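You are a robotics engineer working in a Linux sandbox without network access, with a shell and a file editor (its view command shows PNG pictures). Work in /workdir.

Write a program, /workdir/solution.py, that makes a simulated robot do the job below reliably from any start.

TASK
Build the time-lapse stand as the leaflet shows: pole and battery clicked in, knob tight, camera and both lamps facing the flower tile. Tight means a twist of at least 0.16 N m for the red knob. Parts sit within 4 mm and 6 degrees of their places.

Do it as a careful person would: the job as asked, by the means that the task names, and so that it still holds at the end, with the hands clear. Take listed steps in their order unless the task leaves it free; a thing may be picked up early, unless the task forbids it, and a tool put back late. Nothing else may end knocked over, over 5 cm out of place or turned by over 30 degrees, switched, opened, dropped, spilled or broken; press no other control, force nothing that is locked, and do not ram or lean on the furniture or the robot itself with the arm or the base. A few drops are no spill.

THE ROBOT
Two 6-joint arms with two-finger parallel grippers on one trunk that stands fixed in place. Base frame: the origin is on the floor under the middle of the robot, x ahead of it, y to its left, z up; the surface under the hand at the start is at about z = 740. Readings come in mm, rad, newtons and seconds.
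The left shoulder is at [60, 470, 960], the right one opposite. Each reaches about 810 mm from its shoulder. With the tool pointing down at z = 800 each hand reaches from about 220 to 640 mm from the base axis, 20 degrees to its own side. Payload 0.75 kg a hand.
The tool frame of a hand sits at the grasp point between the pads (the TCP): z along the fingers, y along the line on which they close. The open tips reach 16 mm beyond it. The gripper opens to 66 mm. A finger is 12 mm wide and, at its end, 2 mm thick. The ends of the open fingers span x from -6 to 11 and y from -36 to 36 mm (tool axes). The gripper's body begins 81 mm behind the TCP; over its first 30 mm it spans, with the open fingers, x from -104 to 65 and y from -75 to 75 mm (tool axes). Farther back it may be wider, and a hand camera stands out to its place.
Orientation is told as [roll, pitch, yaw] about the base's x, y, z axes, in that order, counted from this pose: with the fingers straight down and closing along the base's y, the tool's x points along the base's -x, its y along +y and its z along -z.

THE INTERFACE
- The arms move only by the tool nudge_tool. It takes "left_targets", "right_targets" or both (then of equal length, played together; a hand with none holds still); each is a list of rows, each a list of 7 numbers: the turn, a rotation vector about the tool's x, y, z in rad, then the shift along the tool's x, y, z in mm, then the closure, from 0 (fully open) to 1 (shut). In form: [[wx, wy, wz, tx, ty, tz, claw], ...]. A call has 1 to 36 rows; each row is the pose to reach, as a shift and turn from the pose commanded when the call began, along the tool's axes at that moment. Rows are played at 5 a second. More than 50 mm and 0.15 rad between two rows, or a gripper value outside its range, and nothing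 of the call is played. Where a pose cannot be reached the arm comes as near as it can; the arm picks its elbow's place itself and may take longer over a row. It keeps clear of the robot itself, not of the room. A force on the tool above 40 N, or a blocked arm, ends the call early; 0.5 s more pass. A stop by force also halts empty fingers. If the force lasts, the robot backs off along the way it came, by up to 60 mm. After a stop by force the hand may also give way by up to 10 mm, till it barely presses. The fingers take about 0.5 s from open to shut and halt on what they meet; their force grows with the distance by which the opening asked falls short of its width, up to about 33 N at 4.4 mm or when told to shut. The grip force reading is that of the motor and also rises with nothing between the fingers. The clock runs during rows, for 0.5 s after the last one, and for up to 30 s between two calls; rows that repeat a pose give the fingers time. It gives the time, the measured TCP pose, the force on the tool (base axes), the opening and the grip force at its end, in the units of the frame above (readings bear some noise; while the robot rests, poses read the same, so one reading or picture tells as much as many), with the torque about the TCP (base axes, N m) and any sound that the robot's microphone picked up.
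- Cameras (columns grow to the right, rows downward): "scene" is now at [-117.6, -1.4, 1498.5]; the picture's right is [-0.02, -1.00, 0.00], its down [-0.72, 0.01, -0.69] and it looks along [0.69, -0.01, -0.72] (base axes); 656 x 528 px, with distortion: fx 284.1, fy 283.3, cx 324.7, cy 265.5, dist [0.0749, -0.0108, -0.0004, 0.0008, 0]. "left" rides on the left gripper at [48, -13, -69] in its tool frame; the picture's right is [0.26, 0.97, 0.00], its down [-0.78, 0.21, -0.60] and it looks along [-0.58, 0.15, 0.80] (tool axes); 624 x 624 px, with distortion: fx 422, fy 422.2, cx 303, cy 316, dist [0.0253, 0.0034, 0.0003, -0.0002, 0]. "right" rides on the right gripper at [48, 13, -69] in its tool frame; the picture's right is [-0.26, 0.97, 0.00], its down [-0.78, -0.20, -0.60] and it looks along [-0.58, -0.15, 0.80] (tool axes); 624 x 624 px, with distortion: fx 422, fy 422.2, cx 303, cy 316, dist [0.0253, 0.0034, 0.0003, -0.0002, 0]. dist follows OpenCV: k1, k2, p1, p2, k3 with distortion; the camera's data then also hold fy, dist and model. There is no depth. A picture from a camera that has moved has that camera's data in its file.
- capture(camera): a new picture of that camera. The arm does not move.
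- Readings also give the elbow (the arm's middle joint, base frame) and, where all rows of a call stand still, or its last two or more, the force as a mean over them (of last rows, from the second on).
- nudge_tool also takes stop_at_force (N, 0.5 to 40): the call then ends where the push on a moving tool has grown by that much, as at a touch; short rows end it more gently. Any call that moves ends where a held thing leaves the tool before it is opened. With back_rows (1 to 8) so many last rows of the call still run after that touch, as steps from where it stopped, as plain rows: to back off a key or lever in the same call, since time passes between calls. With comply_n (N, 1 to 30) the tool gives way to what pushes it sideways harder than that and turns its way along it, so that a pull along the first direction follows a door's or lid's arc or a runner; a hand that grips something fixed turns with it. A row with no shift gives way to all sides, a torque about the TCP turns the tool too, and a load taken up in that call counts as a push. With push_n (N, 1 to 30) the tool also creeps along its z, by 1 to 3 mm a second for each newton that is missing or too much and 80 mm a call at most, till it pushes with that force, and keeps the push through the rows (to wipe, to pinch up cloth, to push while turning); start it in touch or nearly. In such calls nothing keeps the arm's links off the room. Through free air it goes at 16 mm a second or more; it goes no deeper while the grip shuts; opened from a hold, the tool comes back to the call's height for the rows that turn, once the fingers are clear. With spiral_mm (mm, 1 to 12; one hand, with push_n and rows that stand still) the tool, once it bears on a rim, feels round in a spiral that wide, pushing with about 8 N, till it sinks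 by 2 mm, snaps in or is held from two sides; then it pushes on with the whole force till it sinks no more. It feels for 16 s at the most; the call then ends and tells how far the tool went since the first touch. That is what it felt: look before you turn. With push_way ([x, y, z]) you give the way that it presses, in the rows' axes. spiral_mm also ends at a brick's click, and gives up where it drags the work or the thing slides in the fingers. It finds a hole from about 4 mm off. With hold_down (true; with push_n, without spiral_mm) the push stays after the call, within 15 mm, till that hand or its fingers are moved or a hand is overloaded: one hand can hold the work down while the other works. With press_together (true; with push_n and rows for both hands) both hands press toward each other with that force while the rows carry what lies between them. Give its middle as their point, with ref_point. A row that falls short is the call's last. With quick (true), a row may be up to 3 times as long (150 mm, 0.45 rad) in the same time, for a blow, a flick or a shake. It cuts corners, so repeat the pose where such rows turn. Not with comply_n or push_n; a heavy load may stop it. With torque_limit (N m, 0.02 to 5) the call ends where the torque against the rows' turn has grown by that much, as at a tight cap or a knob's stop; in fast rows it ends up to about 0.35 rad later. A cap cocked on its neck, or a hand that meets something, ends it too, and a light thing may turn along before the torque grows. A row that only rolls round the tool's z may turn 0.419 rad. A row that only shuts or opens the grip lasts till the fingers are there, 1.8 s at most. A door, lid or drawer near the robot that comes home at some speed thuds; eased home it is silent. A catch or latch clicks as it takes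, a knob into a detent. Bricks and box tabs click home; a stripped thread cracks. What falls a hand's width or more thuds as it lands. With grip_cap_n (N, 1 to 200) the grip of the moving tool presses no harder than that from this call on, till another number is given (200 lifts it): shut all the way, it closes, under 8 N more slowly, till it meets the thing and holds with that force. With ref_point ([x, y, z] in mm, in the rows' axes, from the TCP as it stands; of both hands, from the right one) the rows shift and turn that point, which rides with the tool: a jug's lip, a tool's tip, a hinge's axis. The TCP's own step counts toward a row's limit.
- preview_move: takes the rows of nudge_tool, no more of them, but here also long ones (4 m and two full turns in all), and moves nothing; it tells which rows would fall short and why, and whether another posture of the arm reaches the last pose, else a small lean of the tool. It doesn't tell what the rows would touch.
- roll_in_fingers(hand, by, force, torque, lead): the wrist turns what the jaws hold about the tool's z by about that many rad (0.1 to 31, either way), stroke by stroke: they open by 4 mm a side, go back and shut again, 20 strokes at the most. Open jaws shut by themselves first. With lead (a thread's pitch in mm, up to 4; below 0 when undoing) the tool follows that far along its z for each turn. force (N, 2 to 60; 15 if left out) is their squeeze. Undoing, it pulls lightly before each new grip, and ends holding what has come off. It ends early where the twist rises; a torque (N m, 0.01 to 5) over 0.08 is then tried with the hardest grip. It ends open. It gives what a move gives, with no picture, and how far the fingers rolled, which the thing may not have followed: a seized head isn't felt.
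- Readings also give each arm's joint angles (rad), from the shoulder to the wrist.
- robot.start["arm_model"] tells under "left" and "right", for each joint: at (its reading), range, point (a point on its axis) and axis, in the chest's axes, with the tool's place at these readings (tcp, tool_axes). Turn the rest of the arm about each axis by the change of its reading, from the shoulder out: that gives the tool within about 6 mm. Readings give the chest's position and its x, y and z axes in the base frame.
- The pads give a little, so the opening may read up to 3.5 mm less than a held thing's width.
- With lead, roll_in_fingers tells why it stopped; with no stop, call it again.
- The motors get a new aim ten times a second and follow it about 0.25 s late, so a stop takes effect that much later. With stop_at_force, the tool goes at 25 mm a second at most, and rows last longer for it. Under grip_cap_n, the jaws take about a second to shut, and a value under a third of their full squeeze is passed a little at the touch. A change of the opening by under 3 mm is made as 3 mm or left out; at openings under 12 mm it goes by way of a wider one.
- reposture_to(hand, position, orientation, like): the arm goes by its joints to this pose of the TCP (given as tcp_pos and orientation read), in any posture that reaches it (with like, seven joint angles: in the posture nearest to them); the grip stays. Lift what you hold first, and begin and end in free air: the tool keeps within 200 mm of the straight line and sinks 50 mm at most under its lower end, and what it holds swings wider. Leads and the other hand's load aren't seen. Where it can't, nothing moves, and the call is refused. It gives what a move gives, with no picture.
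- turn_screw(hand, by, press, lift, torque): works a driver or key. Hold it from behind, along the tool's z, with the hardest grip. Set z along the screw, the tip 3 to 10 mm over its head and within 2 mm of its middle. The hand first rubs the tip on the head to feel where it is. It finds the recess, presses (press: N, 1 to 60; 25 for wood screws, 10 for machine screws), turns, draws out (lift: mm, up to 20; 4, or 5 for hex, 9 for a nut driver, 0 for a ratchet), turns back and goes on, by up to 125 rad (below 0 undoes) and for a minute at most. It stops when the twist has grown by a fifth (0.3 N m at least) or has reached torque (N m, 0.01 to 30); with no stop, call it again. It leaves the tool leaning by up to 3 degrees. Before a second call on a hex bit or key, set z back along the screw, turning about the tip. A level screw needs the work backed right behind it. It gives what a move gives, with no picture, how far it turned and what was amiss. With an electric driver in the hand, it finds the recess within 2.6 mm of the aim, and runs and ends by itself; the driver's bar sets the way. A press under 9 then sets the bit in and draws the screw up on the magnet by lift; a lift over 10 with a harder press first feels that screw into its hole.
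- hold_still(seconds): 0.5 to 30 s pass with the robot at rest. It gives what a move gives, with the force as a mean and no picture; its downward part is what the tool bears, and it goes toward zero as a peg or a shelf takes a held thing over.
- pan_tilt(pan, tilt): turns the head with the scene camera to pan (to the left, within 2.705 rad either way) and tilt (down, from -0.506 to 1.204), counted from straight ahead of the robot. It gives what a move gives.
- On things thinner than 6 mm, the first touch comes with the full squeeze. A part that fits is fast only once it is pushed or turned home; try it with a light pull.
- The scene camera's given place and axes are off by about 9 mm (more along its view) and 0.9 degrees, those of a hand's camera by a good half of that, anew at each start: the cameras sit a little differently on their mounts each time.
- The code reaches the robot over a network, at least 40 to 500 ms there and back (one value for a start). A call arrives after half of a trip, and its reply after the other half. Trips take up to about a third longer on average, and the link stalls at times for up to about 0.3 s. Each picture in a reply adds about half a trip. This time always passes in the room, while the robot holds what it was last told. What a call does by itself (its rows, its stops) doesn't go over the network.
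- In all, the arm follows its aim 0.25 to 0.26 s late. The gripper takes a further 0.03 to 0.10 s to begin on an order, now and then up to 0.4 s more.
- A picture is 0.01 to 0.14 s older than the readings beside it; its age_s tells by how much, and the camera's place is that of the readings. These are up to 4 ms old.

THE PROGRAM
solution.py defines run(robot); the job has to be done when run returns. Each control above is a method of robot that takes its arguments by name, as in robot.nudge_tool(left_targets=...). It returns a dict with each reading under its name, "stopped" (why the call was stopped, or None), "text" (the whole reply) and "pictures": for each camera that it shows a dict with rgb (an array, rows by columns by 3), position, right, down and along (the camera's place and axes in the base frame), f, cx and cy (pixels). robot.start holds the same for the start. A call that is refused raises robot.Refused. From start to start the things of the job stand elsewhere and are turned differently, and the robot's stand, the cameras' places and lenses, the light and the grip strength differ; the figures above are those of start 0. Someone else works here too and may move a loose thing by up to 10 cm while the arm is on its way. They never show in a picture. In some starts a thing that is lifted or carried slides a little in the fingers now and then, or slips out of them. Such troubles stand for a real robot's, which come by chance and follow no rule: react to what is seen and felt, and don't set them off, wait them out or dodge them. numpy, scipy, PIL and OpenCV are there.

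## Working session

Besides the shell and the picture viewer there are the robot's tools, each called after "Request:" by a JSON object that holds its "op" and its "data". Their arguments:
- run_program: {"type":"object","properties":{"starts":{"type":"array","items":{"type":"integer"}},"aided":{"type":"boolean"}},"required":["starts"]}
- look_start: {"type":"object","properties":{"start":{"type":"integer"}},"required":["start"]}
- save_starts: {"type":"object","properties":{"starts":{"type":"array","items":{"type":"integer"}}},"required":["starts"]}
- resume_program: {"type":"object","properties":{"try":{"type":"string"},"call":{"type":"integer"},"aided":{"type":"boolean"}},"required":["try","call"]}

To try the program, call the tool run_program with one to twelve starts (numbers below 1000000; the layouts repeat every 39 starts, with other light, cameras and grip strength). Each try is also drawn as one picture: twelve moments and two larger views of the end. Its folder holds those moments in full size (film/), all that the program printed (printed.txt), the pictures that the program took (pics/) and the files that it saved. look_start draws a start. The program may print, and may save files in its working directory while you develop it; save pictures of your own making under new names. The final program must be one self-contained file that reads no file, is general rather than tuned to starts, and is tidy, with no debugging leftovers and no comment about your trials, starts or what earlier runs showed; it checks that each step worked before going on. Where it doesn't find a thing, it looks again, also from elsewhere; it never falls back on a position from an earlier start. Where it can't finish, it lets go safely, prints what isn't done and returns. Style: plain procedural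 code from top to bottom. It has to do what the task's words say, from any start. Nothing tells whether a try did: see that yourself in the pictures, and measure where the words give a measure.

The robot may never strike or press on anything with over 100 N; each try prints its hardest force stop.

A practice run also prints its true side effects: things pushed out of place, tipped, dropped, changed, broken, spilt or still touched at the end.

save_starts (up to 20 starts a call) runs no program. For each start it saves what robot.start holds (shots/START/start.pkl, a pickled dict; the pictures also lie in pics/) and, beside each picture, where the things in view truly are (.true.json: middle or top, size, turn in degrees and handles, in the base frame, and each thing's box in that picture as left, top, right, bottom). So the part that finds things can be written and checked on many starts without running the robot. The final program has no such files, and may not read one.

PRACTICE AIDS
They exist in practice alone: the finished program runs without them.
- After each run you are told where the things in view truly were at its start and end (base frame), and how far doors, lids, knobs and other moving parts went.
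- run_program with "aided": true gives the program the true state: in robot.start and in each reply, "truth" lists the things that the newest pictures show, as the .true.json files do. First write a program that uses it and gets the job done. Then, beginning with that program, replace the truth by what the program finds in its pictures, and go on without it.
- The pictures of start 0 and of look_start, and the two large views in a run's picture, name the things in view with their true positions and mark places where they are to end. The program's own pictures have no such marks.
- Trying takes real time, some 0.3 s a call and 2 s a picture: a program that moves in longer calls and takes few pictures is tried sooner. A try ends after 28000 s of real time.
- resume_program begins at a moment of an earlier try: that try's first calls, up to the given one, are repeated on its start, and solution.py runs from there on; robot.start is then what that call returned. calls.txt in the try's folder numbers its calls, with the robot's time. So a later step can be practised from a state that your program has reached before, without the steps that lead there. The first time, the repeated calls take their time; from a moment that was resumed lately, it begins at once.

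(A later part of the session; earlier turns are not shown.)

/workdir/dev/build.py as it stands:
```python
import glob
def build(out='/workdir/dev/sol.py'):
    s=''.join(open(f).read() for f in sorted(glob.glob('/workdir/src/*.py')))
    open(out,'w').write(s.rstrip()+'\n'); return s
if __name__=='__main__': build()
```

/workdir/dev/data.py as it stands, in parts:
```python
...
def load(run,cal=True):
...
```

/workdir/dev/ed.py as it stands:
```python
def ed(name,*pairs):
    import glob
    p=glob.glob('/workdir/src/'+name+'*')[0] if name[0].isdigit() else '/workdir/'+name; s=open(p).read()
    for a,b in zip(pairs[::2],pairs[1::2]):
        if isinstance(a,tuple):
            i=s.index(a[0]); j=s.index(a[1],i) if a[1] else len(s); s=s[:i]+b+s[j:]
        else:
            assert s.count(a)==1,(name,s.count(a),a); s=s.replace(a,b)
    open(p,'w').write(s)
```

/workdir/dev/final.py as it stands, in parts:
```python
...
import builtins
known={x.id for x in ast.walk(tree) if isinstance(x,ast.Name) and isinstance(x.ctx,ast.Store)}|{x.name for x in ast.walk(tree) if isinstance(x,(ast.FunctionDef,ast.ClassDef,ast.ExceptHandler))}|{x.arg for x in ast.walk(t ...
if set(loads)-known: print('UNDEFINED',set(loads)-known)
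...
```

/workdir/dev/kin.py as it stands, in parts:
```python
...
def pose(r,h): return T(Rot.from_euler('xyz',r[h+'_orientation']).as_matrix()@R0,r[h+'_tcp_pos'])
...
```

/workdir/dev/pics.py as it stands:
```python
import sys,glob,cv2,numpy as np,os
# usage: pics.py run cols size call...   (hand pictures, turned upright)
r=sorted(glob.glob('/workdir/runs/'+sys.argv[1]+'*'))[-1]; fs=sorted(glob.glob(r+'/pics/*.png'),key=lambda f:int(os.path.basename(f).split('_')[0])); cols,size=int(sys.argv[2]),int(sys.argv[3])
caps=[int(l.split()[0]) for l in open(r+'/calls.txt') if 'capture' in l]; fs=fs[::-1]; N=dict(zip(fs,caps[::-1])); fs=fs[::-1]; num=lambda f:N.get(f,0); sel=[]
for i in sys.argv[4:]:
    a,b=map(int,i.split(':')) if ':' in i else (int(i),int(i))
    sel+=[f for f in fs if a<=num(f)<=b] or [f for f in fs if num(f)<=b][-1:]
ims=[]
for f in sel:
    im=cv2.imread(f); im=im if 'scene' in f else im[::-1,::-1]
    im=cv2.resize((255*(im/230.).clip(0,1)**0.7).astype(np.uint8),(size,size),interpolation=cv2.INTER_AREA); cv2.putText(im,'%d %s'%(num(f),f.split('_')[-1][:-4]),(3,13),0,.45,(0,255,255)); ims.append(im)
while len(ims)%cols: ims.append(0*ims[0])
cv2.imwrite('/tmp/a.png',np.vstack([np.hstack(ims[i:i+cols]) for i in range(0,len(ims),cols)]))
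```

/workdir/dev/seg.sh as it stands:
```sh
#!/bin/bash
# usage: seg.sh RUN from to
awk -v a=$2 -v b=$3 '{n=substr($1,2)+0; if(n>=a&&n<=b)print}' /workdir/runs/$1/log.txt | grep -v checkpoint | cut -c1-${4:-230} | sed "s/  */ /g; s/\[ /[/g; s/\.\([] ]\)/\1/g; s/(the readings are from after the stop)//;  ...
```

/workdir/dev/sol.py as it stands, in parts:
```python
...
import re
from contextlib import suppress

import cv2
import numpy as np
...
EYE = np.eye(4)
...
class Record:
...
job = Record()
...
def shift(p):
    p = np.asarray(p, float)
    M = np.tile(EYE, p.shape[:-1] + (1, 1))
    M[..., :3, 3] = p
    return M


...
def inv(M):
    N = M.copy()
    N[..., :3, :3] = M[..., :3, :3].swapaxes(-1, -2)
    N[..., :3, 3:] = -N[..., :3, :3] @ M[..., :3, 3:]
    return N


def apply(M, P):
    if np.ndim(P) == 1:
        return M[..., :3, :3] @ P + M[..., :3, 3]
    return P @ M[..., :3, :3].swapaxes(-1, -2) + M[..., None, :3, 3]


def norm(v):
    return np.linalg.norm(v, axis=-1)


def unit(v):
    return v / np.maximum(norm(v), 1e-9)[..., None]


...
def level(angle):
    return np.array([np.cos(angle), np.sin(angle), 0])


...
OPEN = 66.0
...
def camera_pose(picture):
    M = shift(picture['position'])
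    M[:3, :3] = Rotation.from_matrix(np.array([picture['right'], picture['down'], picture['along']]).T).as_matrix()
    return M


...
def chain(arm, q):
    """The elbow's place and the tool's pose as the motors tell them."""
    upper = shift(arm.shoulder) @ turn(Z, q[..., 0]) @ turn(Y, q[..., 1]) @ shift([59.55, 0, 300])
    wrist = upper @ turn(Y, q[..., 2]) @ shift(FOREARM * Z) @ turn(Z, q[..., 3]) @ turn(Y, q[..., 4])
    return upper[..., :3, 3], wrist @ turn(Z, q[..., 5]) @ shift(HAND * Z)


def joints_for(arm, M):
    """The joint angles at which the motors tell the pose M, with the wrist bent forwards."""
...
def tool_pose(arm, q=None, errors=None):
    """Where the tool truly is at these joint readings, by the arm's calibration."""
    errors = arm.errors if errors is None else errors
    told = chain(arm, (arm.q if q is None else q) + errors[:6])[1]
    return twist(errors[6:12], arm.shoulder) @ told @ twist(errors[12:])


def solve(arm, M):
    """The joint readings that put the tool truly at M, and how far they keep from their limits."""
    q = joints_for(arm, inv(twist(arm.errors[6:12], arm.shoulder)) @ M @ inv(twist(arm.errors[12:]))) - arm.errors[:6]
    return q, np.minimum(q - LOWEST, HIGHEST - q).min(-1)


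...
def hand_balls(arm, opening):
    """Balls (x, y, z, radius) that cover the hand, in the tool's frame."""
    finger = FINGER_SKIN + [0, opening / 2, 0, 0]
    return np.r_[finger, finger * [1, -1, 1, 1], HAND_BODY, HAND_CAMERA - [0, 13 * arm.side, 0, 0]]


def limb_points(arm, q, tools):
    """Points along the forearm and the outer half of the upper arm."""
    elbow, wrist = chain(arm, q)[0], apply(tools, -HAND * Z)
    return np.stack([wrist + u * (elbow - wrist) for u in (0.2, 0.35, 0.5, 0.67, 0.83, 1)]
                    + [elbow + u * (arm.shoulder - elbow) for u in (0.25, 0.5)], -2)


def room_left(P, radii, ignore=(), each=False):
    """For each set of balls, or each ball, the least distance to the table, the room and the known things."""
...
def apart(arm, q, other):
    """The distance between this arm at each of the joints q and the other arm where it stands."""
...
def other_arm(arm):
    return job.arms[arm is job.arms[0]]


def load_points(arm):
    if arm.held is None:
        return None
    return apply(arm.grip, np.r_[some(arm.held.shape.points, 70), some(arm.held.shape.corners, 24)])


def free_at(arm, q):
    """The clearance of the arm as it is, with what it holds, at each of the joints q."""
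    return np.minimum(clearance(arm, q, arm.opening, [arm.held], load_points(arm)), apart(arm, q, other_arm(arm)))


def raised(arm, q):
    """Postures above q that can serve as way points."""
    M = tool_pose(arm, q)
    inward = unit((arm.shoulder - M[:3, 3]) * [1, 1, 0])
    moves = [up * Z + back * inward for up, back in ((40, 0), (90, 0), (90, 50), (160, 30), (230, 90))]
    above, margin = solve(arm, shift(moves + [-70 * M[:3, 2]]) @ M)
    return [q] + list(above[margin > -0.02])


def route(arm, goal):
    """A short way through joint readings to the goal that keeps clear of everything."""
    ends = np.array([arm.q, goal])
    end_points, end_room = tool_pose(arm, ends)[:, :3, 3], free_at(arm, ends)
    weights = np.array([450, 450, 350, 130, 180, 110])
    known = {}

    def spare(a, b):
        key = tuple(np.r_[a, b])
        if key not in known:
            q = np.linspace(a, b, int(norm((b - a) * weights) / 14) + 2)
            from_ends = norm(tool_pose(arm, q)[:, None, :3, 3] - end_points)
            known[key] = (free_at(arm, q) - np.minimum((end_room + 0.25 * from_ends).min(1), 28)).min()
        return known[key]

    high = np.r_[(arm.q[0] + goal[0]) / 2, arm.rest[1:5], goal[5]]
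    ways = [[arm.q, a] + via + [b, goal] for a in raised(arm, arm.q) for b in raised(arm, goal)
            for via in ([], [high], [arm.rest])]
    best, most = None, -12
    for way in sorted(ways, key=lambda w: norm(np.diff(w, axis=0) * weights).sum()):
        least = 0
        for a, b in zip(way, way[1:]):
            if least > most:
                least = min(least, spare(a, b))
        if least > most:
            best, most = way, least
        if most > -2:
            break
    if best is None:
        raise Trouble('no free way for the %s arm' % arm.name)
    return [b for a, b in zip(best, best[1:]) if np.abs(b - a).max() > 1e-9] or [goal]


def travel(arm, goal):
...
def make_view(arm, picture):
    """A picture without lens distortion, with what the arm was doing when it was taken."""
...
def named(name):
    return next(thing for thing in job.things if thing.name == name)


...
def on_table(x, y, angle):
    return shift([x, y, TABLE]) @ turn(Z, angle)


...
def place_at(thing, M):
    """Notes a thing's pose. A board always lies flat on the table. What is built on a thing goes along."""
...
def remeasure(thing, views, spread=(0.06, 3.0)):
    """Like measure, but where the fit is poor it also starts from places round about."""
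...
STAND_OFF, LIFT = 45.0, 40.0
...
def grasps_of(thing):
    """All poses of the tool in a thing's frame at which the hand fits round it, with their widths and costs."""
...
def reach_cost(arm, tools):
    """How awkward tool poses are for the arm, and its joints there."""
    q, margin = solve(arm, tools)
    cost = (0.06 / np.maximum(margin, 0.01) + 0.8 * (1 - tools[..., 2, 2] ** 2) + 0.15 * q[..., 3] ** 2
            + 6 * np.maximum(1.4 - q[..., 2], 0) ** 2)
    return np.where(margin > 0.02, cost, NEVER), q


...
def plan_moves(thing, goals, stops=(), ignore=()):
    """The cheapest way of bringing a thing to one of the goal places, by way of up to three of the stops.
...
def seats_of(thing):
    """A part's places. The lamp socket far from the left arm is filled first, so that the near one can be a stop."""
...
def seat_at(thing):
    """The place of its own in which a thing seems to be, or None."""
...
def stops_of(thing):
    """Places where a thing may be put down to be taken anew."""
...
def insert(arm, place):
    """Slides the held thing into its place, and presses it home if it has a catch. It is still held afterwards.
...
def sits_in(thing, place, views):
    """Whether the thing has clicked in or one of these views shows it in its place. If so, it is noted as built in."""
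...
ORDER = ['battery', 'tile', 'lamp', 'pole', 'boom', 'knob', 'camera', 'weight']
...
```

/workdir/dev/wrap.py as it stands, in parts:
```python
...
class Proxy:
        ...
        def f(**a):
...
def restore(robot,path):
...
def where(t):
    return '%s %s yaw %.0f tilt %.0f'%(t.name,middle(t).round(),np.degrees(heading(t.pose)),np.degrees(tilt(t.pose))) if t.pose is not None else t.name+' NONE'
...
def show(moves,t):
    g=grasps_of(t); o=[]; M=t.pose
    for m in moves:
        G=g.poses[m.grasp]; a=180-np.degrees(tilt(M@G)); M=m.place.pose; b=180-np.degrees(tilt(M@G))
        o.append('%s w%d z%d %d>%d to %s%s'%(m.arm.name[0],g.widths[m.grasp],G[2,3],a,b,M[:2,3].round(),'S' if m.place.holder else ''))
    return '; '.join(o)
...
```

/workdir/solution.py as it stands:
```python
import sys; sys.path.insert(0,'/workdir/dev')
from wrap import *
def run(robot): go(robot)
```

```bash
cd /workdir && for s in 1021 1006 1033; do echo == $s; n=$(grep -n "no free way" runs/066_start$s/log.txt | head -1 | cut -d: -f1); sed -n "$((n-12)),$((n+8))p" runs/066_start$s/log.txt | grep -v "travel\|settle" | cut -c1-190; done; ls runs/066_start1024 | tr '\n' ' '; dev/seg.sh 066_start1024 718 770 170 | grep -v "travel\|settle"
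```

```text
== 1021
[265] plan lamp [559. 217. 753.] yaw 3 tilt 82 10.03 l w18 z70 8>8 to [306. 527.]; l w44 z92 44>37 to [270. -14.]S
[268] seen lamp 0.91 110 [-0.2  1.  -0.3  0.8 -0.3  0. ]
[274] closed left 18.0 16.9 [-0.1  0.1  0.2  0.2  0.2 -1.7]
[276] grip lamp 0.95 58 [ 0.   1.   0.1  1.4  0.1 -0.3]
[276] TROUBLE no free way for the left arm
[281] grip lamp 0.89 56 [ 0.  -0.4 -0.1  0.8  0.  -0.6]
[285] put down lamp [-0.2 -0.1 -0.1  1.2  1.3 -2.3]
[290] checkpoint 290 cpu 65 wall 532 sim 540
[294] plan lamp [578. 475. 747.] yaw 87 tilt 82 10.78 l w18 z56 1>0 to [626. 348.]; l w44 z92 44>37 to [270. -14.]S
== 1006
[270] plan lamp [550. 240. 761.] yaw 142 tilt 90 9.03 l w18 z53 14>23 to [414. 408.]; l w18 z66 21>60 to [300.  80.]S
[272] seen lamp 0.93 115 [ 0.3  0.2  0.  -0.9 -0.4 -0. ]
[278] closed left 18.0 16.9 [ 0.   0.1 -0.  -0.2  0.1  3.9]
[280] grip lamp 0.94 68 [-0.1 -0.1 -0.1  0.3 -0.2 -1. ]
[280] TROUBLE no free way for the left arm
[285] grip lamp 0.94 67 [0.  3.3 0.1 0.3 0.1 1.4]
[289] put down lamp [-0.2 -0.3 -0.   0.5 -0.2 -1.5]
[294] checkpoint 294 cpu 74 wall 531 sim 555
[298] plan lamp [539. 119. 748.] yaw 75 tilt 82 9.92 l w18 z66 30>30 to [372. 523.]; l w18 z66 21>60 to [300.  80.]S
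== 1033
[222] TROUBLE the left arm was stopped: stopped in row 6 (left hand): the force on the tool passed its limit at 40 N (the readings are from after the stop); the commanded pose is now the mea
[226] checkpoint 226 cpu 59 wall 458 sim 498
[230] plan lamp [484. 243. 753.] yaw 117 tilt 84 8.92 l w18 z46 22>23 to [377. 384.]; l w18 z66 21>59 to [287. 104.]S
[232] seen lamp 0.94 114 [-0.2  0.1 -0.1  0.1  0.1  0.2]
[236] closed left 18.0 17.1 [ 0.1 -0.  -0.  -0.   0.2  0.8]
[238] grip lamp 0.95 103 [-0.   0.2  0.  -1.5  0.1 -1.2]
[238] TROUBLE no free way for the left arm
[241] TROUBLE no free way for the left arm
[246] grip lamp 0.91 103 [ 0.   0.1 -0.  -0.1  0.   0. ]
[251] put down lamp [ 0.1  0.2 -0.2 -0.7  1.7 -1.9]
[256] checkpoint 256 cpu 61 wall 508 sim 559
calls.txt ck_110.pkl ck_145.pkl ck_172.pkl ck_198.pkl ck_227.pkl ck_251.pkl ck_273.pkl ck_332.pkl ck_366.pkl ck_387.pkl ck_414.pkl ck_611.pkl ck_632.pkl ck_653.pkl ck_662.pkl ck_670.pkl ck_679.pkl ck_687.pkl ck_696.pkl ck_705.pkl ck_714.pkl ck_722.pkl ck_742.pkl ck_751.pkl ck_782.pkl ck_802.pkl ck_836.pkl ck_86.pkl ck_865.pkl film film.png log.txt pics printed.txt solution.py [718] plan camera [354 -141 765] yaw -145 tilt 91 12.66 l w56 z35 38>52 to [412 161]S
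[718] TROUBLE no free way for the left arm
[726] plan camera [355 -142 765] yaw -145 tilt 91 13.17 r w56 z19 0>0 to [375 -149]; l w56 z29 37>52 to [412 161]S
[728] seen camera 0.9 253 [0.6 0.4 0.2 -0.2 1.2 -0.6]
[731] closed right 56.0 55.4 [-0 0 0.2 0.8 0.7 0.2]
[733] grip camera 0.93 244 [-0 0.2 -0 0.3 -0.2 -0.9]
[735] grip camera 0.93 244 [0 -0.1 -0 0 -0 -0 ]
[739] put down camera [-0.1 -0.1 0.2 -0.5 -1.7 -1 ]
[746] plan camera [363 -137 766] yaw -137 tilt 90 14.47 l w56 z29 37>52 to [412 161]S
[747] TROUBLE no free way for the left arm
[755] plan camera [363 -137 765] yaw -137 tilt 91 14.71 l w56 z35 38>52 to [412 161]S
[757] seen camera 0.93 237 [0.8 0.7 0.1 -0.5 -0.6 0.2]
[760] closed left 56.0 55.4 [-0.1 -0 -0 0.4 -0.5 0.4]
[762] grip camera 0.9 213 [0 -0.1 0 -1.3 0 -1.1]
[763] TROUBLE no free way for the left arm
[765] TROUBLE no free way for the left arm
[767] TROUBLE no free way for the left arm
```

```bash
cd /workdir && cat > dev/routes.py <<'E'
import sys,glob,json,os,time; sys.path.insert(0,'/workdir/dev'); os.chdir('/tmp')
import build; build.build()
from wrap import *
import sol
class R:
    n=0
    def trace(s,*a): pass
def terms(arm,q):
    tools, balls = tool_pose(arm, q), hand_balls(arm, arm.opening); load=load_points(arm); nb=len(balls)
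    if load is not None: balls = np.r_[balls, np.c_[load, np.zeros(len(load))]]
    hand, limbs = apply(tools, balls[:, :3]), limb_points(arm, q, tools); plain=balls[:,3]<10
    return dict(hand=room_left(hand[:,:nb],balls[:nb,3],[arm.held]),load=room_left(hand[:,nb:],balls[nb:,3],[arm.held]) if load is not None else 30+0*q[:,0],limbs=room_left(limbs,42.,[arm.held]),
      own=2*(norm(hand[:, plain, None] - limbs[:, None, 1:3]).min((1, 2)) - 32),stand=np.maximum(norm(hand[..., :2] - arm.shoulder[:2]) - 110, hand[..., 2] - 1030).min(1),apart=apart(arm,q,other_arm(arm)))
def attempt(arm,goal,tag):
    try: w=route(arm,goal); return True
    except Trouble:
        print('  FAIL',tag,arm.name,'from',arm.q.round(2),'to',goal.round(2),tool_pose(arm,goal)[:3,3].round())
        print('     ends',{k:v.round().tolist() for k,v in terms(arm,np.array([arm.q,goal])).items()})
        a,b=raised(arm,arm.q),raised(arm,goal)
        for tag,L in (('a',a),('b',b)):
            for x in L[1:]:
                t=terms(arm,np.linspace(L[0],x,20)); k=min(t,key=lambda k:t[k].min()); print('     ',tag,(tool_pose(arm,x)-tool_pose(arm,L[0]))[:3,3].round(),k,t[k].min().round(),end=';')
                t=terms(arm,np.linspace(arm.rest,x,40)); k=min(t,key=lambda k:t[k].min()); print('  to rest',k,t[k].min().round(),t[k].argmin())
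        return False
def trial(ck):
    restore(None,ck); job.robot=R()
    todo=[t for n in ORDER for t in job.things if t.name==n and not t.done and t.pose is not None]
    if not todo or todo[0].seat is not None: return
    t=min([u for u in todo if u.name==todo[0].name],key=lambda t: plan_moves(t, seats_of(t), stops_of(t))[0])
    cost,moves=plan_moves(t,seats_of(t),stops_of(t))
    print(ck[14:],where(t),round(cost,1),show(moves,t),flush=True)
    for m in moves:
        arm=m.arm; G=grasps_of(t).poses[m.grasp]
        for a in job.arms: a.q=a.rest; a.held=None; a.opening=OPEN
        M=t.pose@vars(m).get('lean',EYE)@G
        attempt(arm,solve(arm,M@shift(-STAND_OFF*Z))[0],'approach')
        arm.held,arm.grip,arm.opening=t,inv(G),grasps_of(t).widths[m.grasp]; arm.q=solve(arm,shift(LIFT*Z)@M)[0]
        up=30 if m.place.holder is None else 25+m.place.depth
        attempt(arm,solve(arm,shift(up*Z)@m.place.pose@G)[0],'carry')
        t.pose=m.place.pose
if __name__=='__main__':
  for a in sys.argv[1:]:
    r,n=a.split(':'); cks=sorted(glob.glob('/workdir/runs/%s/ck_*.pkl'%r),key=lambda f:int(f.split('_')[-1][:-4]))
    trial([c for c in cks if int(c.split('_')[-1][:-4])<=int(n)][-1])
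E
python dev/routes.py 066_start1024:662 066_start1021:270 066_start1006:275 066_start1033:230
```

```text
066_start1024/ck_662.pkl camera [ 355. -141.  766.] yaw -145 tilt 90 8.9 l w56 z29 37>52 to [412. 161.]S
  FAIL approach left from [-0.26 -0.54  2.    0.    1.68 -0.01] to [-1.17  0.82  1.28  0.34  0.44 -0.48] [ 332. -109.  810.]
     ends {'hand': [30.0, 14.0], 'load': [30.0, 30.0], 'limbs': [30.0, 30.0], 'own': [166.0, 293.0], 'stand': [77.0, 409.0], 'apart': [641.0, 258.0]}
      a [ 0.  0. 40.] hand 30.0;  to rest hand 30.0 0
      a [ 0.  0. 90.] hand 30.0;  to rest hand 30.0 0
      a [-48.  13.  90.] hand 30.0;  to rest hand 30.0 0
      a [-2.  1. 70.] hand 30.0;  to rest hand 30.0 0
      b [ 0. -0. 40.] hand 5.0;  to rest hand -5.0 34
      b [ 0. -0. 90.] hand 6.0;  to rest hand 7.0 36
      b [-21.  45.  90.] hand 9.0;  to rest hand -7.0 32
      b [-13.  27. 160.] hand 3.0;  to rest hand 30.0 0
      b [-38.  81. 230.] hand 5.0;  to rest hand 30.0 0
      b [-25.  35.  55.] hand 11.0;  to rest hand -7.0 33
066_start1021/ck_261.pkl lamp [561. 217. 753.] yaw 2 tilt 82 10.1 l w18 z70 8>8 to [306. 527.]; l w44 z92 44>37 to [270. -14.]S
066_start1006/ck_266.pkl lamp [550. 240. 761.] yaw 142 tilt 90 9.1 l w18 z53 14>23 to [414. 408.]; l w18 z66 21>60 to [300.  80.]S
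  FAIL carry left from [-0.53  0.8   1.16  0.25  1.15 -1.61] to [-0.24  0.41  2.04  0.53  0.83 -2.17] [420. 460. 795.]
     ends {'hand': [12.0, 30.0], 'load': [17.0, 30.0], 'limbs': [30.0, 30.0], 'own': [207.0, 220.0], 'stand': [348.0, 174.0], 'apart': [548.0, 676.0]}
      a [ 0.  0. 40.] hand 12.0;  to rest load -6.0 33
      a [ 0. -0. 90.] hand 12.0;  to rest load 6.0 36
      a [-45.  21.  90.] load -11.0;  to rest load -6.0 39
      a [-27.  13. 160.] load 6.0;  to rest load 27.0 39
      a [-81.  38. 230.] load -1.0;  to rest hand 30.0 0
      a [-11. -14.  68.] hand 12.0;  to rest load -2.0 33
      b [ 0.  0. 40.] hand 30.0;  to rest hand 30.0 0
      b [ 0.  0. 90.] hand 30.0;  to rest hand 30.0 0
      b [-50.   1.  90.] hand 30.0;  to rest hand 30.0 0
      b [-30.   1. 160.] hand 30.0;  to rest hand 30.0 0
      b [-90.   3. 230.] hand 30.0;  to rest hand 30.0 0
      b [ -3. -27.  64.] hand 30.0;  to rest hand 30.0 0
066_start1033/ck_226.pkl lamp [485. 243. 753.] yaw 117 tilt 85 9.0 l w18 z46 22>23 to [377. 384.]; l w18 z66 21>59 to [287. 104.]S
  FAIL carry left from [-0.68  0.63  1.57  0.51  0.92  1.78] to [-0.37  0.36  2.15  0.52  0.82  0.76] [372. 429. 792.]
     ends {'hand': [9.0, 30.0], 'load': [13.0, 30.0], 'limbs': [30.0, 30.0], 'own': [218.0, 264.0], 'stand': [286.0, 136.0], 'apart': [514.0, 653.0]}
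      a [ 0. -0. 40.] hand 9.0;  to rest load -7.0 35
      a [ 0. -0. 90.] hand 9.0;  to rest load -1.0 36
      a [-44.  24.  90.] load -13.0;  to rest load -3.0 37
      a [-26.  15. 160.] load 5.0;  to rest stand 23.0 0
      a [-79.  44. 230.] load 2.0;  to rest stand 23.0 0
      a [-17. -20.  65.] hand 9.0;  to rest load -5.0 35
      b [ 0.  0. 40.] hand 30.0;  to rest stand 23.0 0
      b [ 0.  0. 90.] hand 30.0;  to rest stand 23.0 0
      b [-50.   7.  90.] hand 30.0;  to rest stand 23.0 0
      b [-30.   4. 160.] hand 30.0;  to rest stand 23.0 0
      b [-89.  12. 230.] hand 30.0;  to rest stand 23.0 0
      b [  3. -27.  64.] hand 30.0;  to rest stand 23.0 0
```

```bash
cd /workdir && dev/seg.sh 066_start1033 210 226 200; echo; dev/seg.sh 066_start1006 66 96 200; echo; dev/seg.sh 066_start1021 350 404 170 | grep -v travel; python dev/pics.py 066_start1033 4 400 211:228
```

```text
[210] holder base 0.95 286 [0 -0 0 0 0.1 0.2]
[210] sits? lamp 0.78 0.94 63.8
[210] sits lamp 0.78 63 [-0.7 0.8 -0.1 -1.3 -1.1 0.6]
[210] DONE lamp [245 -89 814] yaw 168 tilt 0
[211] travel left [6.0, 12.0, -17.0, -4.0, 5.0, 2.0] [1.0, -1.0, 1.0, 1.0, -1.0, -1.0] [4.7 -0.1 -0.3]
[213] travel left [3.0, 9.0, -7.0, -2.0, 2.0, 4.0] [1.0, 1.0, 1.0, -1.0, -1.0, 1.0] [1.3 0.8 -2.3]
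[214] plan lamp [484 244 753] yaw 117 tilt 84 8.73 l w44 z88 25>59 to [287 104]S
[216] travel left [2.0, 12.0, -18.0, -2.0, 12.0, -0.0] [-0.911017674174396, 1.0, 1.0, 1.0, -1.0, 1.0] [0.3 0.6 -1 ]
[217] seen lamp 0.97 129 [-0.2 0.2 0.1 1.9 -1.7 0 ]
[218] settle [-0.6 -1.7 -0.1 7.1 -2.4 16.2] [14.4 -6.3 -4.1]
[218] TROUBLE the left hand is blocked
[222] nudge_tool {} | stopped in row 6 (left hand): the force on the tool passed its limit at 40 N ; 
[222] TROUBLE the left arm was stopped: stopped in row 6 (left hand): the force on the tool passed its limit at 40 N ; 

[66] survey lamp board 0.54 0.77 1610.54
[66] survey boom board 0.77 0.76 968.96
[66] survey leaflet 0.85 0.62 614.4
[66] survey battery 0.99 0.87 417.1
[66] survey knob 0.9 0.84 328.4
[66] survey tile 0.94 0.67 573.8
[66] survey camera 0.86 0.53 976.96
[66] survey boom 0.9 0.76 1895.6
[66] survey pole 0.79 0.27 476.6
[66] survey lamp 0.91 0.88 550.2
[66] survey lamp 0.91 0.84 406.6
[66] survey weight 0.81 0.73 424.5
[66] found base [510 -1 763] yaw -89 tilt 0
[66] found lamp board [457 256 747] yaw -90 tilt 0
[66] found boom board [461 -259 749] yaw -90 tilt 0
[66] found leaflet [790 -90 872] yaw -105 tilt 0
[66] found battery [464 347 757] yaw 52 tilt 89
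[66] found knob [391 165 758] yaw 46 tilt 1
[66] found tile [330 -328 751] yaw -148 tilt 6
[66] found camera [570 -323 765] yaw -179 tilt 2
[66] found boom [463 -207 765] yaw -90 tilt 0
[66] found pole [527 301 831] yaw -89 tilt 0
[66] found lamp [550 240 762] yaw 142 tilt 90
[66] found lamp [446 205 800] yaw -89 tilt 0
[66] found weight [405 278 756] yaw -11 tilt 0
[66] pull base [510 -1 763] yaw -89 tilt 0 24.05 4.28 2 left 2.05 [494.3 11.2] -80.36
[66] MEM peak 406 now 287 anon 228 in ['bring_near', 'drag', 'close_on', 'travel', 'play', 'send']
[67] travel left [-5.0, -3.0, 10.0, 1.0, -5.0, -4.0] [-1.0, 1.0, -1.0, -1.0, -1.0, -1.0] [-2.9 -0.7 -1.3]
[68] seen base 0.91 96 [0.2 0 -0.1 0.3 -0.6 -0.4]
[69] settle [-0.1 -0.1 0.1 2.2 -0 2.3] [1.5 -1.9 3.1]
[70] settle [-0.3 -0.4 0 2 -1.4 0.8] [-2.3 2 2.8]
[71] settle [0.2 0.2 -0.1 -0.6 -0.6 1.4] [2.6 -2.8 2.1]
[72] settle [-0.3 -0.2 -0 0.1 -2 0.6] [-4 4.3 2.2]
[73] settle [-0.2 -0.1 -0.1 -0.4 0.5 -0.8] [-3.3 3.2 3 ]
[74] closed left 28.1 27.9 [-0.2 -0.1 -0.1 -0.4 0.5 -0.8]
[75] drag [-5.9 0.9 0 ] [-2.9 0.9 0 ] 2.17 [16.8 -10.1 -5.8] 28.1
[76] drag [-6.5 1.1 0 ] [-1.1 1.9 0 ] 3.35 [14.7 -11.1 -7.6] 27.9
[81] travel left [-7.0, -13.0, 20.0, 5.0, -6.0, -6.0] [-1.0, -1.0, -1.0, -1.0, 1.0, -1.0] [-4.1 -0.4 1 ]
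[83] travel left [3.0, 6.0, -4.0, 1.0, 1.0, 4.0] [1.0, -1.0, 1.0, -1.0, -1.0, 1.0] [1.5 1.1 -2.1]
[84] pull base [495 7 763] yaw -82 tilt 0 19.11 3.93 1 right 1.43 [478.2 -23.4] -89.39
[85] travel right [-1.0, -1.0, 3.0, -1.0, -2.0, -3.0] [1.0, 1.0, -1.0, 1.0, -1.0, 1.0] [0.2 -1.1 -0.6]
[86] seen base 0.98 121 [-0.1 0.2 -0.1 -3.2 0.1 0.2]
[87] settle [0 -0.1 0 -0.4 0.6 0.2] [-6.3 -4.4 3.8]
[88] nudge_tool {} | stopped in row 2 (right hand): the force on the tool passed its limit at 40 N ; 
[88] TROUBLE the right arm was stopped: stopped in row 2 (right hand): the force on the tool passed its limit at 40 N ; 
[96] travel left [-5.0, -3.0, 10.0, -0.0, -7.0, 1.0] [-1.0, 1.0, -1.0, 1.0, 1.0, 1.0] [-2.2 -1.5 -1.7]

[350] closed left 26 25.3 [0.1 0.1 -0 -0.1 -0.9 -2.3]
[352] grip pole 0.72 129 [-0.1 0.9 0 0.1 -0.3 0.3]
[354] grip pole 0.67 129 [-0.1 0.8 -0 0.3 0.1 0.1]
[354] holder base 0.86 130 [0.1 -0.1 -0 0.4 0.3 -0.9]
[356] hover 0 [-0.2 -0.1 -0.3 0.1 -1.2 1.3]
[357] sunk {} 0.1 [0.1 -0.1 0.1 0.5 0.5 -0.1] [0.8 -0.6 6.8] [0 0 0] [0 0 0]
[358] nudge_tool {'push_n': 2, 'spiral_mm': 3} | the left went: [-9.3, 0.5, -11.7] / stopped in row 2 (left hand): it sank and bears again, or is held from two sides;
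[358] sunk {'spiral_mm': 3} 11.7 [1 -0 0.1 0.5 -7.7 -11.7] [1.6 -1.4 1.8]
[361] grip pole 0.87 102 [0.2 -4 0 -0.5 0.3 -0.5]
[361] in? [5 -0.2 0.1 0.5 0.1 -10.7]
[362] press [-0 -0 -6] [-2.2 4.6 11 ] [-0.36, 0.04, -0.04] [0 -0 -0.1 -0.4 0.1 -0.7]
[363] press [-0 -0 -12] [1.3 -2 17.3] [0.02, 0.04, -0.01] [0.1 -0.1 -0.1 -0.4 0.2 -0.9]
[364] press [-0 -0 -18] [3.5 -4.3 24.5] [0.27, 0.17, 0.04] [0 -0 -0.1 -0.3 0.2 -1 ]
[365] press [-0 -0 -24] [0 0.3 26.5] [0.14, -0.04, -0.04] [0.1 -0.1 -0.1 -0.3 0.2 -1.2]
[366] press [-0 -0 -29] [4.1 -5.5 30.3] [0.28, 0.06, -0.06] [0 -0 -0.1 -0.1 0.2 -1.5]
[367] press [-0 -0 -33] [2.9 -3.8 36.4] [0.28, 0.22, -0.17] [0.1 -0.1 -0.1 -0.1 0.2 -1.8]
[368] press [1.5 -2.6 -33 ] [-4.3 7 28.8] [0.23, 0.73, -0.03] [0.2 -0.1 -0.1 0.1 0.1 -1.7]
[369] nudge_tool {} | stopped in row 11 (left hand): the force on the tool passed its limit at 40 N ; 
[369] press [3 -5.2 -33 ] [-1.3 0.4 3.2] [0.26, 0.51, -0.04] [0.3 0.1 -0 0.4 0.5 -1.6]
[371] pressed pole False 13.82
[373] grip pole 0.85 123 [0.4 -1.7 -0 0.1 0.1 -0.9]
[373] holder base 0.89 139 [0.1 -0.1 0 0.3 0.3 -0.5]
[383] hover 4 [0.1 0.1 0.2 -0 0.4 -1.5]
[384] sunk {} 0.1 [-0.3 -0.4 -0.2 0.3 -2.5 -0.1] [2.2 -3.2 6.7] [-0.5 -1 0 ] [0.2 0.2 0 ]
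[388] grip pole 0.86 123 [-0.1 0.6 -0 -0.1 -0.1 -0 ]
[388] holder base 0.9 144 [0.1 -0.1 0 0.3 0.4 -0.2]
[392] hover 1 [-0.2 -0 -0.2 0.1 -0.3 -0.5]
[393] sunk {} 11.0 [0.1 -0.3 -0.3 -0.8 0.1 -11 ] [1.1 -1.2 2.3] [-1 -0.5 0 ] [0.7 -0.5 0 ]
[396] grip pole 0.84 109 [0 -0.7 0 0 0.1 -0.1]
[396] in? [0.7 0.2 0.1 -0.6 -0.3 -14.7]
[397] press [-0 -0 -6] [1.5 -2.2 4.1] [-0.23, -0.11, 0.02] [0.3 0.5 -0.1 -1.9 0.3 -7.2]
[398] press [-0 -0 -12] [2.1 -2.8 14.9] [0.17, 0.33, -0.03] [0.3 0.5 -0.1 -1.5 0.3 -11 ]
[399] nudge_tool {} | heard: snap
[399] press [-0 -0 -18] [3.4 -5 24.5] [0.46, 0.52, -0.08] [-0.1 -0.1 -0.1 0.8 -0.5 -12.2]
[400] pressed pole True -0.42
[404] holder base 0.92 129 [0.1 -0 -0 0 0.4 -0.3]
[404] DONE pole [385 76 847] yaw -98 tilt 0
```

View /tmp/a.png

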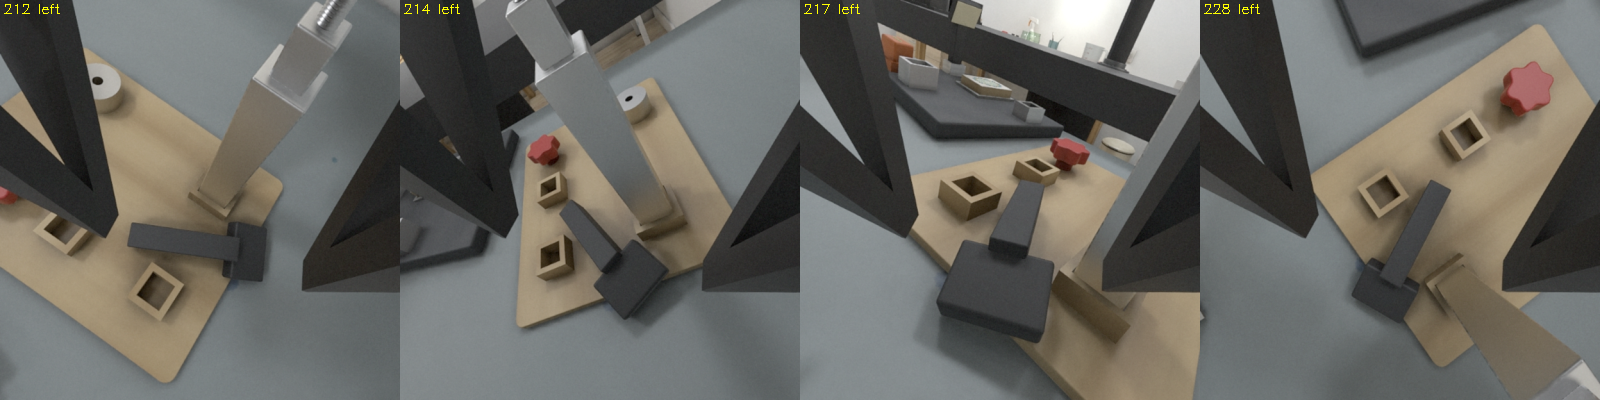

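```bash
cd /workdir && sed -n 215,228p runs/066_start1033/calls.txt | tr '\n' ';'; echo; sed -n 84,97p runs/066_start1006/calls.txt | tr '\n' ';'; python dev/pics.py 066_start1006 3 500 84:96; cp /tmp/a.png /tmp/b.png; ls runs/066_start1033/film
```

```text
215 482.8 s nudge_tool;216 485.5 s nudge_tool;217 485.8 s capture;218 487.5 s nudge_tool;219 488.7 s reposture_to;220 489.8 s nudge_tool;221 491.1 s nudge_tool;222 493.6 s nudge_tool;223 494.8 s reposture_to;224 495.9 s nudge_tool;225 497.0 s reposture_to;226 498.1 s nudge_tool;227 502.3 s nudge_tool;228 502.7 s capture;
84 181.8 s capture;85 188.8 s nudge_tool;86 188.9 s capture;87 190.1 s nudge_tool;88 191.3 s nudge_tool;89 192.2 s reposture_to;90 193.0 s nudge_tool;91 193.8 s reposture_to;92 194.7 s nudge_tool;93 195.7 s nudge_tool;94 197.5 s nudge_tool;95 198.6 s nudge_tool;96 200.8 s nudge_tool;97 200.9 s capture;00_0s.png
01_51s.png
02_98s.png
03_146s.png
04_249s.png
05_358s.png
06_454s.png
07_632s.png
08_868s.png
09_1072s.png
10_1257s.png
11_1404s.png
```

View /tmp/b.png

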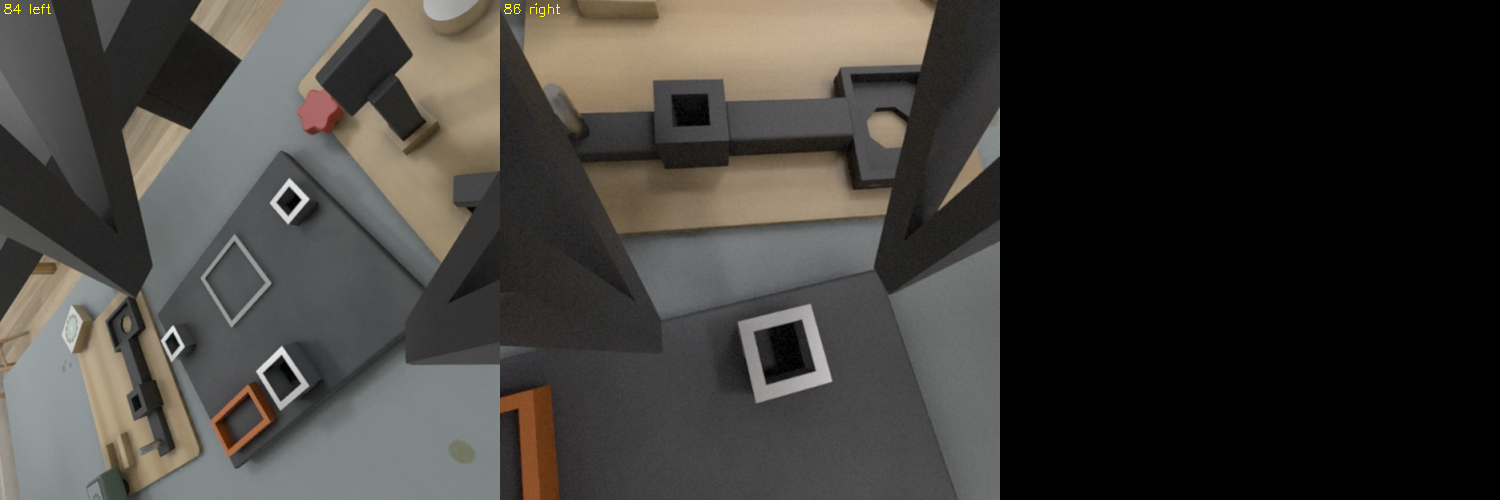

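```bash
cd /workdir && cat > /tmp/geo.py <<'E'
import sys; sys.path.insert(0,'/workdir/dev')
from routes import *
def pic(run,call):
    r='/workdir/runs/'+run; fs=sorted(glob.glob(r+'/pics/*.json'),key=lambda f:int(os.path.basename(f).split('_')[0]))
    caps=[int(l.split()[0]) for l in open(r+'/calls.txt') if 'capture' in l]
    f=dict(zip(caps[::-1],fs[::-1]))[call]; arm=job.arms['right' in f]
    arm.q=joints_for(arm,camera_pose(json.load(open(f)))@inv(arm.camera)); return arm
restore(None,'/workdir/runs/066_start1033/ck_210.pkl'); job.robot=R()
a=pic('066_start1033',217); print(a.q, tool_pose(a)[:3,3]); T=tool_pose(a)
p=named('pole')
for z in (60,100,137,160,172): print(z,apply(inv(T),apply(p.pose,np.array([0,0,z*1.]))).round())
print(terms(a,np.array([solve(a,T@shift(d*Z))[0] for d in (0,10,20,30,45)])))
print('elbow',chain(a,a.q)[0],'wrist',apply(T,-HAND*Z))
restore(None,sorted(glob.glob('/workdir/runs/066_start1006/ck_*.pkl'),key=lambda f:int(f.split('_')[-1][:-4]))[0]); job.robot=R()
l=pic('066_start1006',84); r=pic('066_start1006',86)
T=tool_pose(r); print(l.q,r.q,tool_pose(l)[:3,3],T[:3,3],T[:3,2]); print(apart(r,np.array([solve(r,T@shift(d*Z))[0] for d in (0,20,45)]),l), solve(r,T@shift(45*Z)))
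E
python /tmp/geo.py
```

```text
[-0.35  1.15  0.58 -0.17  1.76  2.31] [535.78 259.97 802.3 ]
60 [-36. -58.  25.]
100 [-53. -64. -11.]
137 [-69. -70. -44.]
160 [-79. -73. -65.]
172 [-84. -75. -76.]
{'hand': array([22.67, 19.77, 10.02,  9.77, -1.62]), 'load': array([30., 30., 30., 30., 30.]), 'limbs': array([30. , 30. , 30. , 30. , 22.1]), 'own': array([68.2 , 74.93, 80.7 , 86.22, 94.14]), 'stand': array([369.66, 365.75, 361.85, 357.96, 352.13]), 'apart': array([615.07, 615.59, 616.25, 617.05, 618.5 ])}
elbow [ 340.01  368.23 1029.17] wrist [622.99 271.52 981.59]
[-0.34  0.54  1.32 -0.9   0.96 -2.47] [0.58 0.7  1.39 0.38 0.93 1.86] [550.36 159.84 962.07] [ 473.62 -124.13  819.64] [-0.05  0.38 -0.92]
[204.69 202.05 200.55] (array([0.61, 0.79, 1.36, 0.4 , 0.86, 1.86]), np.float64(0.37513835965543607))
```

```bash
cd /workdir && dev/seg.sh 066_start1006 96 125 170 | grep -v "travel"; python dev/pics.py 066_start1006 3 500 96:102
```

```text
[110] pull base [423 6 763] yaw -83 tilt 0 5.88 2.55 1 right 1.43 [411.4 -19.6] -86.8
[113] seen base 0.93 475 [-0.1 0 -0.1 0.1 0 -0.4]
[114] settle [0.1 0.1 -0.2 -0.6 1.7 1.7] [1.8 0.1 2.3]
[115] settle [0.2 -0 -0.1 0 1.4 0.7] [1.9 1.9 2.2]
[116] settle [0.5 -0.3 -0.1 2.3 0.4 1.2] [-2.6 -2.8 2.3]
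[117] settle [-0.1 0 -0 1.1 -1.7 1.1] [-3.6 -5 2.1]
[118] settle [0 -0.1 -0 1.3 0.5 2 ] [-2.6 -2.4 1.1]
[119] closed right 28.1 27.8 [0 -0.1 -0 1.3 0.5 2 ]
[120] drag [-3.8 -4.6 0 ] [2.4 -2 0 ] 1.8 [10 14.7 -3.5] 27.9
[121] drag [-3.3 -5 0 ] [2.7 -2.2 0 ] 1.63 [10.6 14.4 -1.8] 27.9
```

View /tmp/a.png

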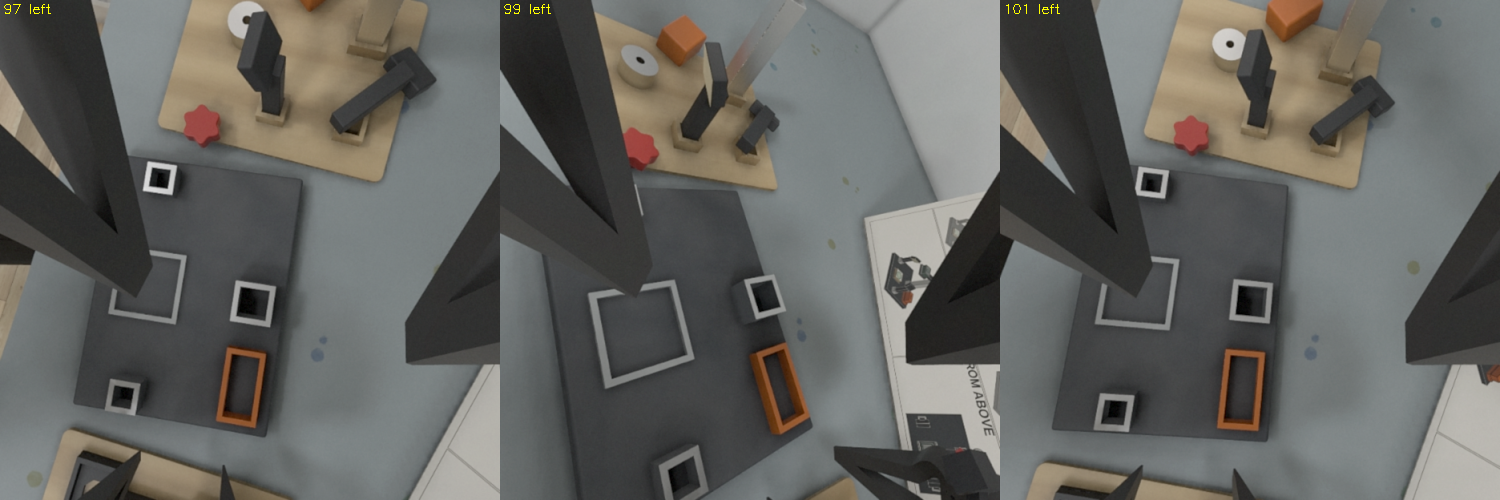

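```bash
cd /workdir && python - <<'E'
import sys; sys.path.insert(0,'dev')
from ed import ed
ed('40',('def raised(','def route('),'''def straight_out(arm, q):
    """Straight ways that lead up from the posture q."""
    M = tool_pose(arm, q)
    inward = unit((arm.shoulder - M[:3, 3]) * [1, 1, 0])
    moves = [up * Z + back * inward for up, back in ((40, 0), (90, 0), (90, 50), (160, 30), (230, 90))]
    above, margin = solve(arm, shift(moves + [-70 * M[:3, 2]]) @ M)
    return [[q]] + [[q, end] for end in above[margin > -0.02]]


def swerving_out(arm, q):
    """Ways that lead up from the posture q and swerve, at each step, to where there is the most room."""
    moves = np.array([30 * Z] + [24 * level(angle) + up * Z for angle in np.arange(8) * np.pi / 4 for up in (8, 24)])
    way = [q]
    for _ in range(10):
        options, margin = solve(arm, shift(moves) @ tool_pose(arm, way[-1]))
        room = np.minimum(free_at(arm, options), free_at(arm, (options + way[-1]) / 2) + 4)
        fine = (margin > -0.02) & (np.abs(options - way[-1]).max(1) < 0.5)
        if fine.any():
            way.append(options[fine][(room + 0.1 * moves[:, 2])[fine].argmax()])
    return [way[:count] for count in (1, 4, 7, 11)]


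''',
('    ways = [[arm.q, a]','    if best is None'),'''    best, most = None, -12
    for exits in (straight_out, swerving_out):
        if most > -2:
            break
        ways = [a + via + b[::-1] for a, b, via in product(exits(arm, arm.q), exits(arm, goal), ([], [high], [arm.rest]))]
        for way in sorted(ways, key=lambda w: norm(np.diff(w, axis=0) * weights).sum()):
            least = 0
            for a, b in zip(way, way[1:]):
                if least > most:
                    least = min(least, spare(a, b))
            if least > most:
                best, most = way, least
            if most > -2:
                break
''',
"""    return [b for a, b in zip(best, best[1:]) if np.abs(b - a).max() > 1e-9] or [goal]
""","""    return best[1:]
""")
ed('40',"""        ways = [a + via + b[::-1] for a, b, via in product(exits(arm, arm.q), exits(arm, goal), ([], [high], [arm.rest]))]
""","""        ways = [a + via + b[::-1] for a, b in product(exits(arm, arm.q), exits(arm, goal))
                for via in ([], [high], [arm.rest])]
""")
ed('10',"from contextlib import suppress\n","from contextlib import suppress\nfrom itertools import product\n")
ed('70',"+ 6 * np.maximum(1.4 - q[..., 2], 0) ** 2)","+ 6 * np.maximum(1.4 - q[..., 2], 0) ** 2 + 40 * np.maximum(0.8 - q[..., 2], 0) ** 2)")
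ed('dev/final.py',"'np','cv2'","'np','product','cv2'")
ed('dev/routes.py',"a,b=raised(arm,arm.q),raised(arm,goal)","a,b=[[w[-1] for w in straight_out(arm,x)] for x in (arm.q,goal)]",
"try: w=route(arm,goal); return True","try:\n        t0=time.time(); w=route(arm,goal); q=np.concatenate([np.linspace(a,b,8) for a,b in zip([arm.q]+w,w)]); print('   ok',tag,len(w),free_at(arm,q).min().round(),'%.1fs'%(time.time()-t0)); return True")
E
python dev/routes.py 066_start1024:662 066_start1021:270 066_start1006:275 066_start1033:230 066_start1033:212 066_start1024:752
```

```text
066_start1024/ck_662.pkl camera [ 355. -141.  766.] yaw -145 tilt 90 8.9 l w56 z29 37>52 to [412. 161.]S
   ok approach 7 14.0 0.3s
   ok carry 13 14.0 0.4s
066_start1021/ck_261.pkl lamp [561. 217. 753.] yaw 2 tilt 82 10.1 l w18 z70 8>8 to [306. 527.]; l w44 z92 44>37 to [270. -14.]S
   ok approach 4 8.0 0.2s
   ok carry 13 15.0 0.4s
   ok approach 1 24.0 0.0s
   ok carry 3 25.0 0.1s
066_start1006/ck_266.pkl lamp [550. 240. 761.] yaw 142 tilt 90 9.1 l w18 z53 14>23 to [414. 408.]; l w18 z66 21>60 to [300.  80.]S
   ok approach 3 17.0 0.1s
   ok carry 13 12.0 0.3s
   ok approach 1 24.0 0.0s
   ok carry 2 25.0 0.0s
066_start1033/ck_226.pkl lamp [485. 243. 753.] yaw 117 tilt 85 9.0 l w18 z46 22>23 to [377. 384.]; l w18 z66 21>59 to [287. 104.]S
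   ok approach 3 9.0 0.0s
   ok carry 13 9.0 0.3s
   ok approach 1 24.0 0.0s
   ok carry 2 25.0 0.1s
066_start1033/ck_210.pkl lamp [483. 244. 753.] yaw 117 tilt 86 9.3 l w18 z58 35>38 to [386. 467.]; l w18 z66 21>59 to [287. 104.]S
   ok approach 3 11.0 0.1s
   ok carry 14 10.0 0.4s
   ok approach 1 24.0 0.0s
   ok carry 3 25.0 0.1s
066_start1024/ck_751.pkl camera [ 363. -137.  766.] yaw -137 tilt 90 14.7 l w56 z35 37>52 to [412. 161.]S
   ok approach 8 12.0 0.3s
   ok carry 14 14.0 0.3s
```

```bash
cd /workdir && cat > /tmp/w.py <<'E'
import sys; sys.path.insert(0,'/workdir/dev')
from routes import *
def view(run,call,opening=66):
    r='/workdir/runs/'+run; fs=sorted(glob.glob(r+'/pics/*.json'),key=lambda f:int(os.path.basename(f).split('_')[0]))
    caps=[int(l.split()[0]) for l in open(r+'/calls.txt') if 'capture' in l]
    f=dict(zip(caps[::-1],fs[::-1]))[call]; arm=job.arms['right' in f]; arm.opening=opening
    p=json.load(open(f)); p['rgb']=cv2.imread(f[:-5]+'.png')[:,:,::-1].copy(); return make_view(arm,p)
ck=sorted(glob.glob('/workdir/runs/066_start1021/ck_*.pkl'),key=lambda f:int(f.split('_')[-1][:-4]))[-1]
restore(None,ck)
class R2(R):
    def trace(s,*a): print('    ',*[fmt(x) for x in a])
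job.robot=R2()
base=named('base'); print([where(t) for t in job.things if t.name in('base','weight','boom')])
place_at(base,on_table(368,-5,0)); place_at(named('boom'),base.pose@SEATS['boom'][1][0])
V={c:view('065_start1021',c) for c in (698,700,704,706,708,710,712,714,723,725,727,729)}
r=remeasure(base,[V[698],V[700],V[704]]); place_at(base,r.pose); print(where(base))
w=named('weight')
for c in list(V)[2:]:
    print(c); w.pose=named('boom').pose@SEATS['weight'][1][0]; w.seat=named('boom')
    print('  ->',sits_in(w,seat_at(w),[V[c]]))
E
python /tmp/w.py
```

```text
['base [376.  16. 837.] yaw -7 tilt 0', 'boom [380.  48. 919.] yaw -7 tilt 0', 'weight [389. 132. 920.] yaw -37 tilt 0']
base [367.  -3. 837.] yaw 1 tilt 0
704
     holder boom 0.75 219 [ 0.1 -0.   0.1  1.  -2.  -3.2]
     sits? weight 0.78 0.95 82.16
     sits weight 0.78 82 [ 0.  -0.1  0.1  0.6  0.6  4.5]
  -> False
706
     holder boom 0.69 166 [ 0.1 -0.1 -0.5  2.7 -0.5 -1.2]
     sits? weight 0.94 0.77 92.76
     sits weight 0.94 92 [ 0.1 -0.  -0.2 -0.9 -1.3  2.7]
  -> True
708
     holder boom 0.83 238 [ 0.5 -0.1  0.5 -2.7 -2.  -2.2]
     sits? weight 0.92 0.61 109.56
     sits weight 0.92 109 [ 0.   0.2 -0.2  4.5  2.   4. ]
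  -> False
710
     holder boom None
  -> False
712
     holder boom 0.71 101 [ 0.1  0.2  0.4  0.5 -1.3 -1.4]
     sits? weight 0.77 0.96 71.08
     sits weight 0.77 71 [-0.  -0.  -0.   1.  -0.4  3.6]
  -> False
714
     holder boom 0.76 104 [ 0.1  0.   0.3  1.2  0.5 -1.3]
     sits? weight 0.96 0.79 92.78
     sits weight 0.96 92 [ 0.2 -0.1 -0.1  0.1 -1.4  2.7]
  -> True
723
     holder boom 0.8 203 [ 0.1  0.1  0.2  0.  -2.2 -3.1]
     sits? weight 0.75 0.94 70.34
     sits weight 0.75 70 [ 0.  -0.  -0.1  1.   0.2  5.1]
  -> False
725
     holder boom None
  -> False
727
     holder boom None
  -> False
729
     holder boom 0.82 232 [ 0.3  0.   0.5 -2.6 -3.  -2.8]
     sits? weight 0.9 0.65 108.78
     sits weight 0.9 108 [-0.   0.  -0.   3.7  2.4  4.2]
  -> False
```

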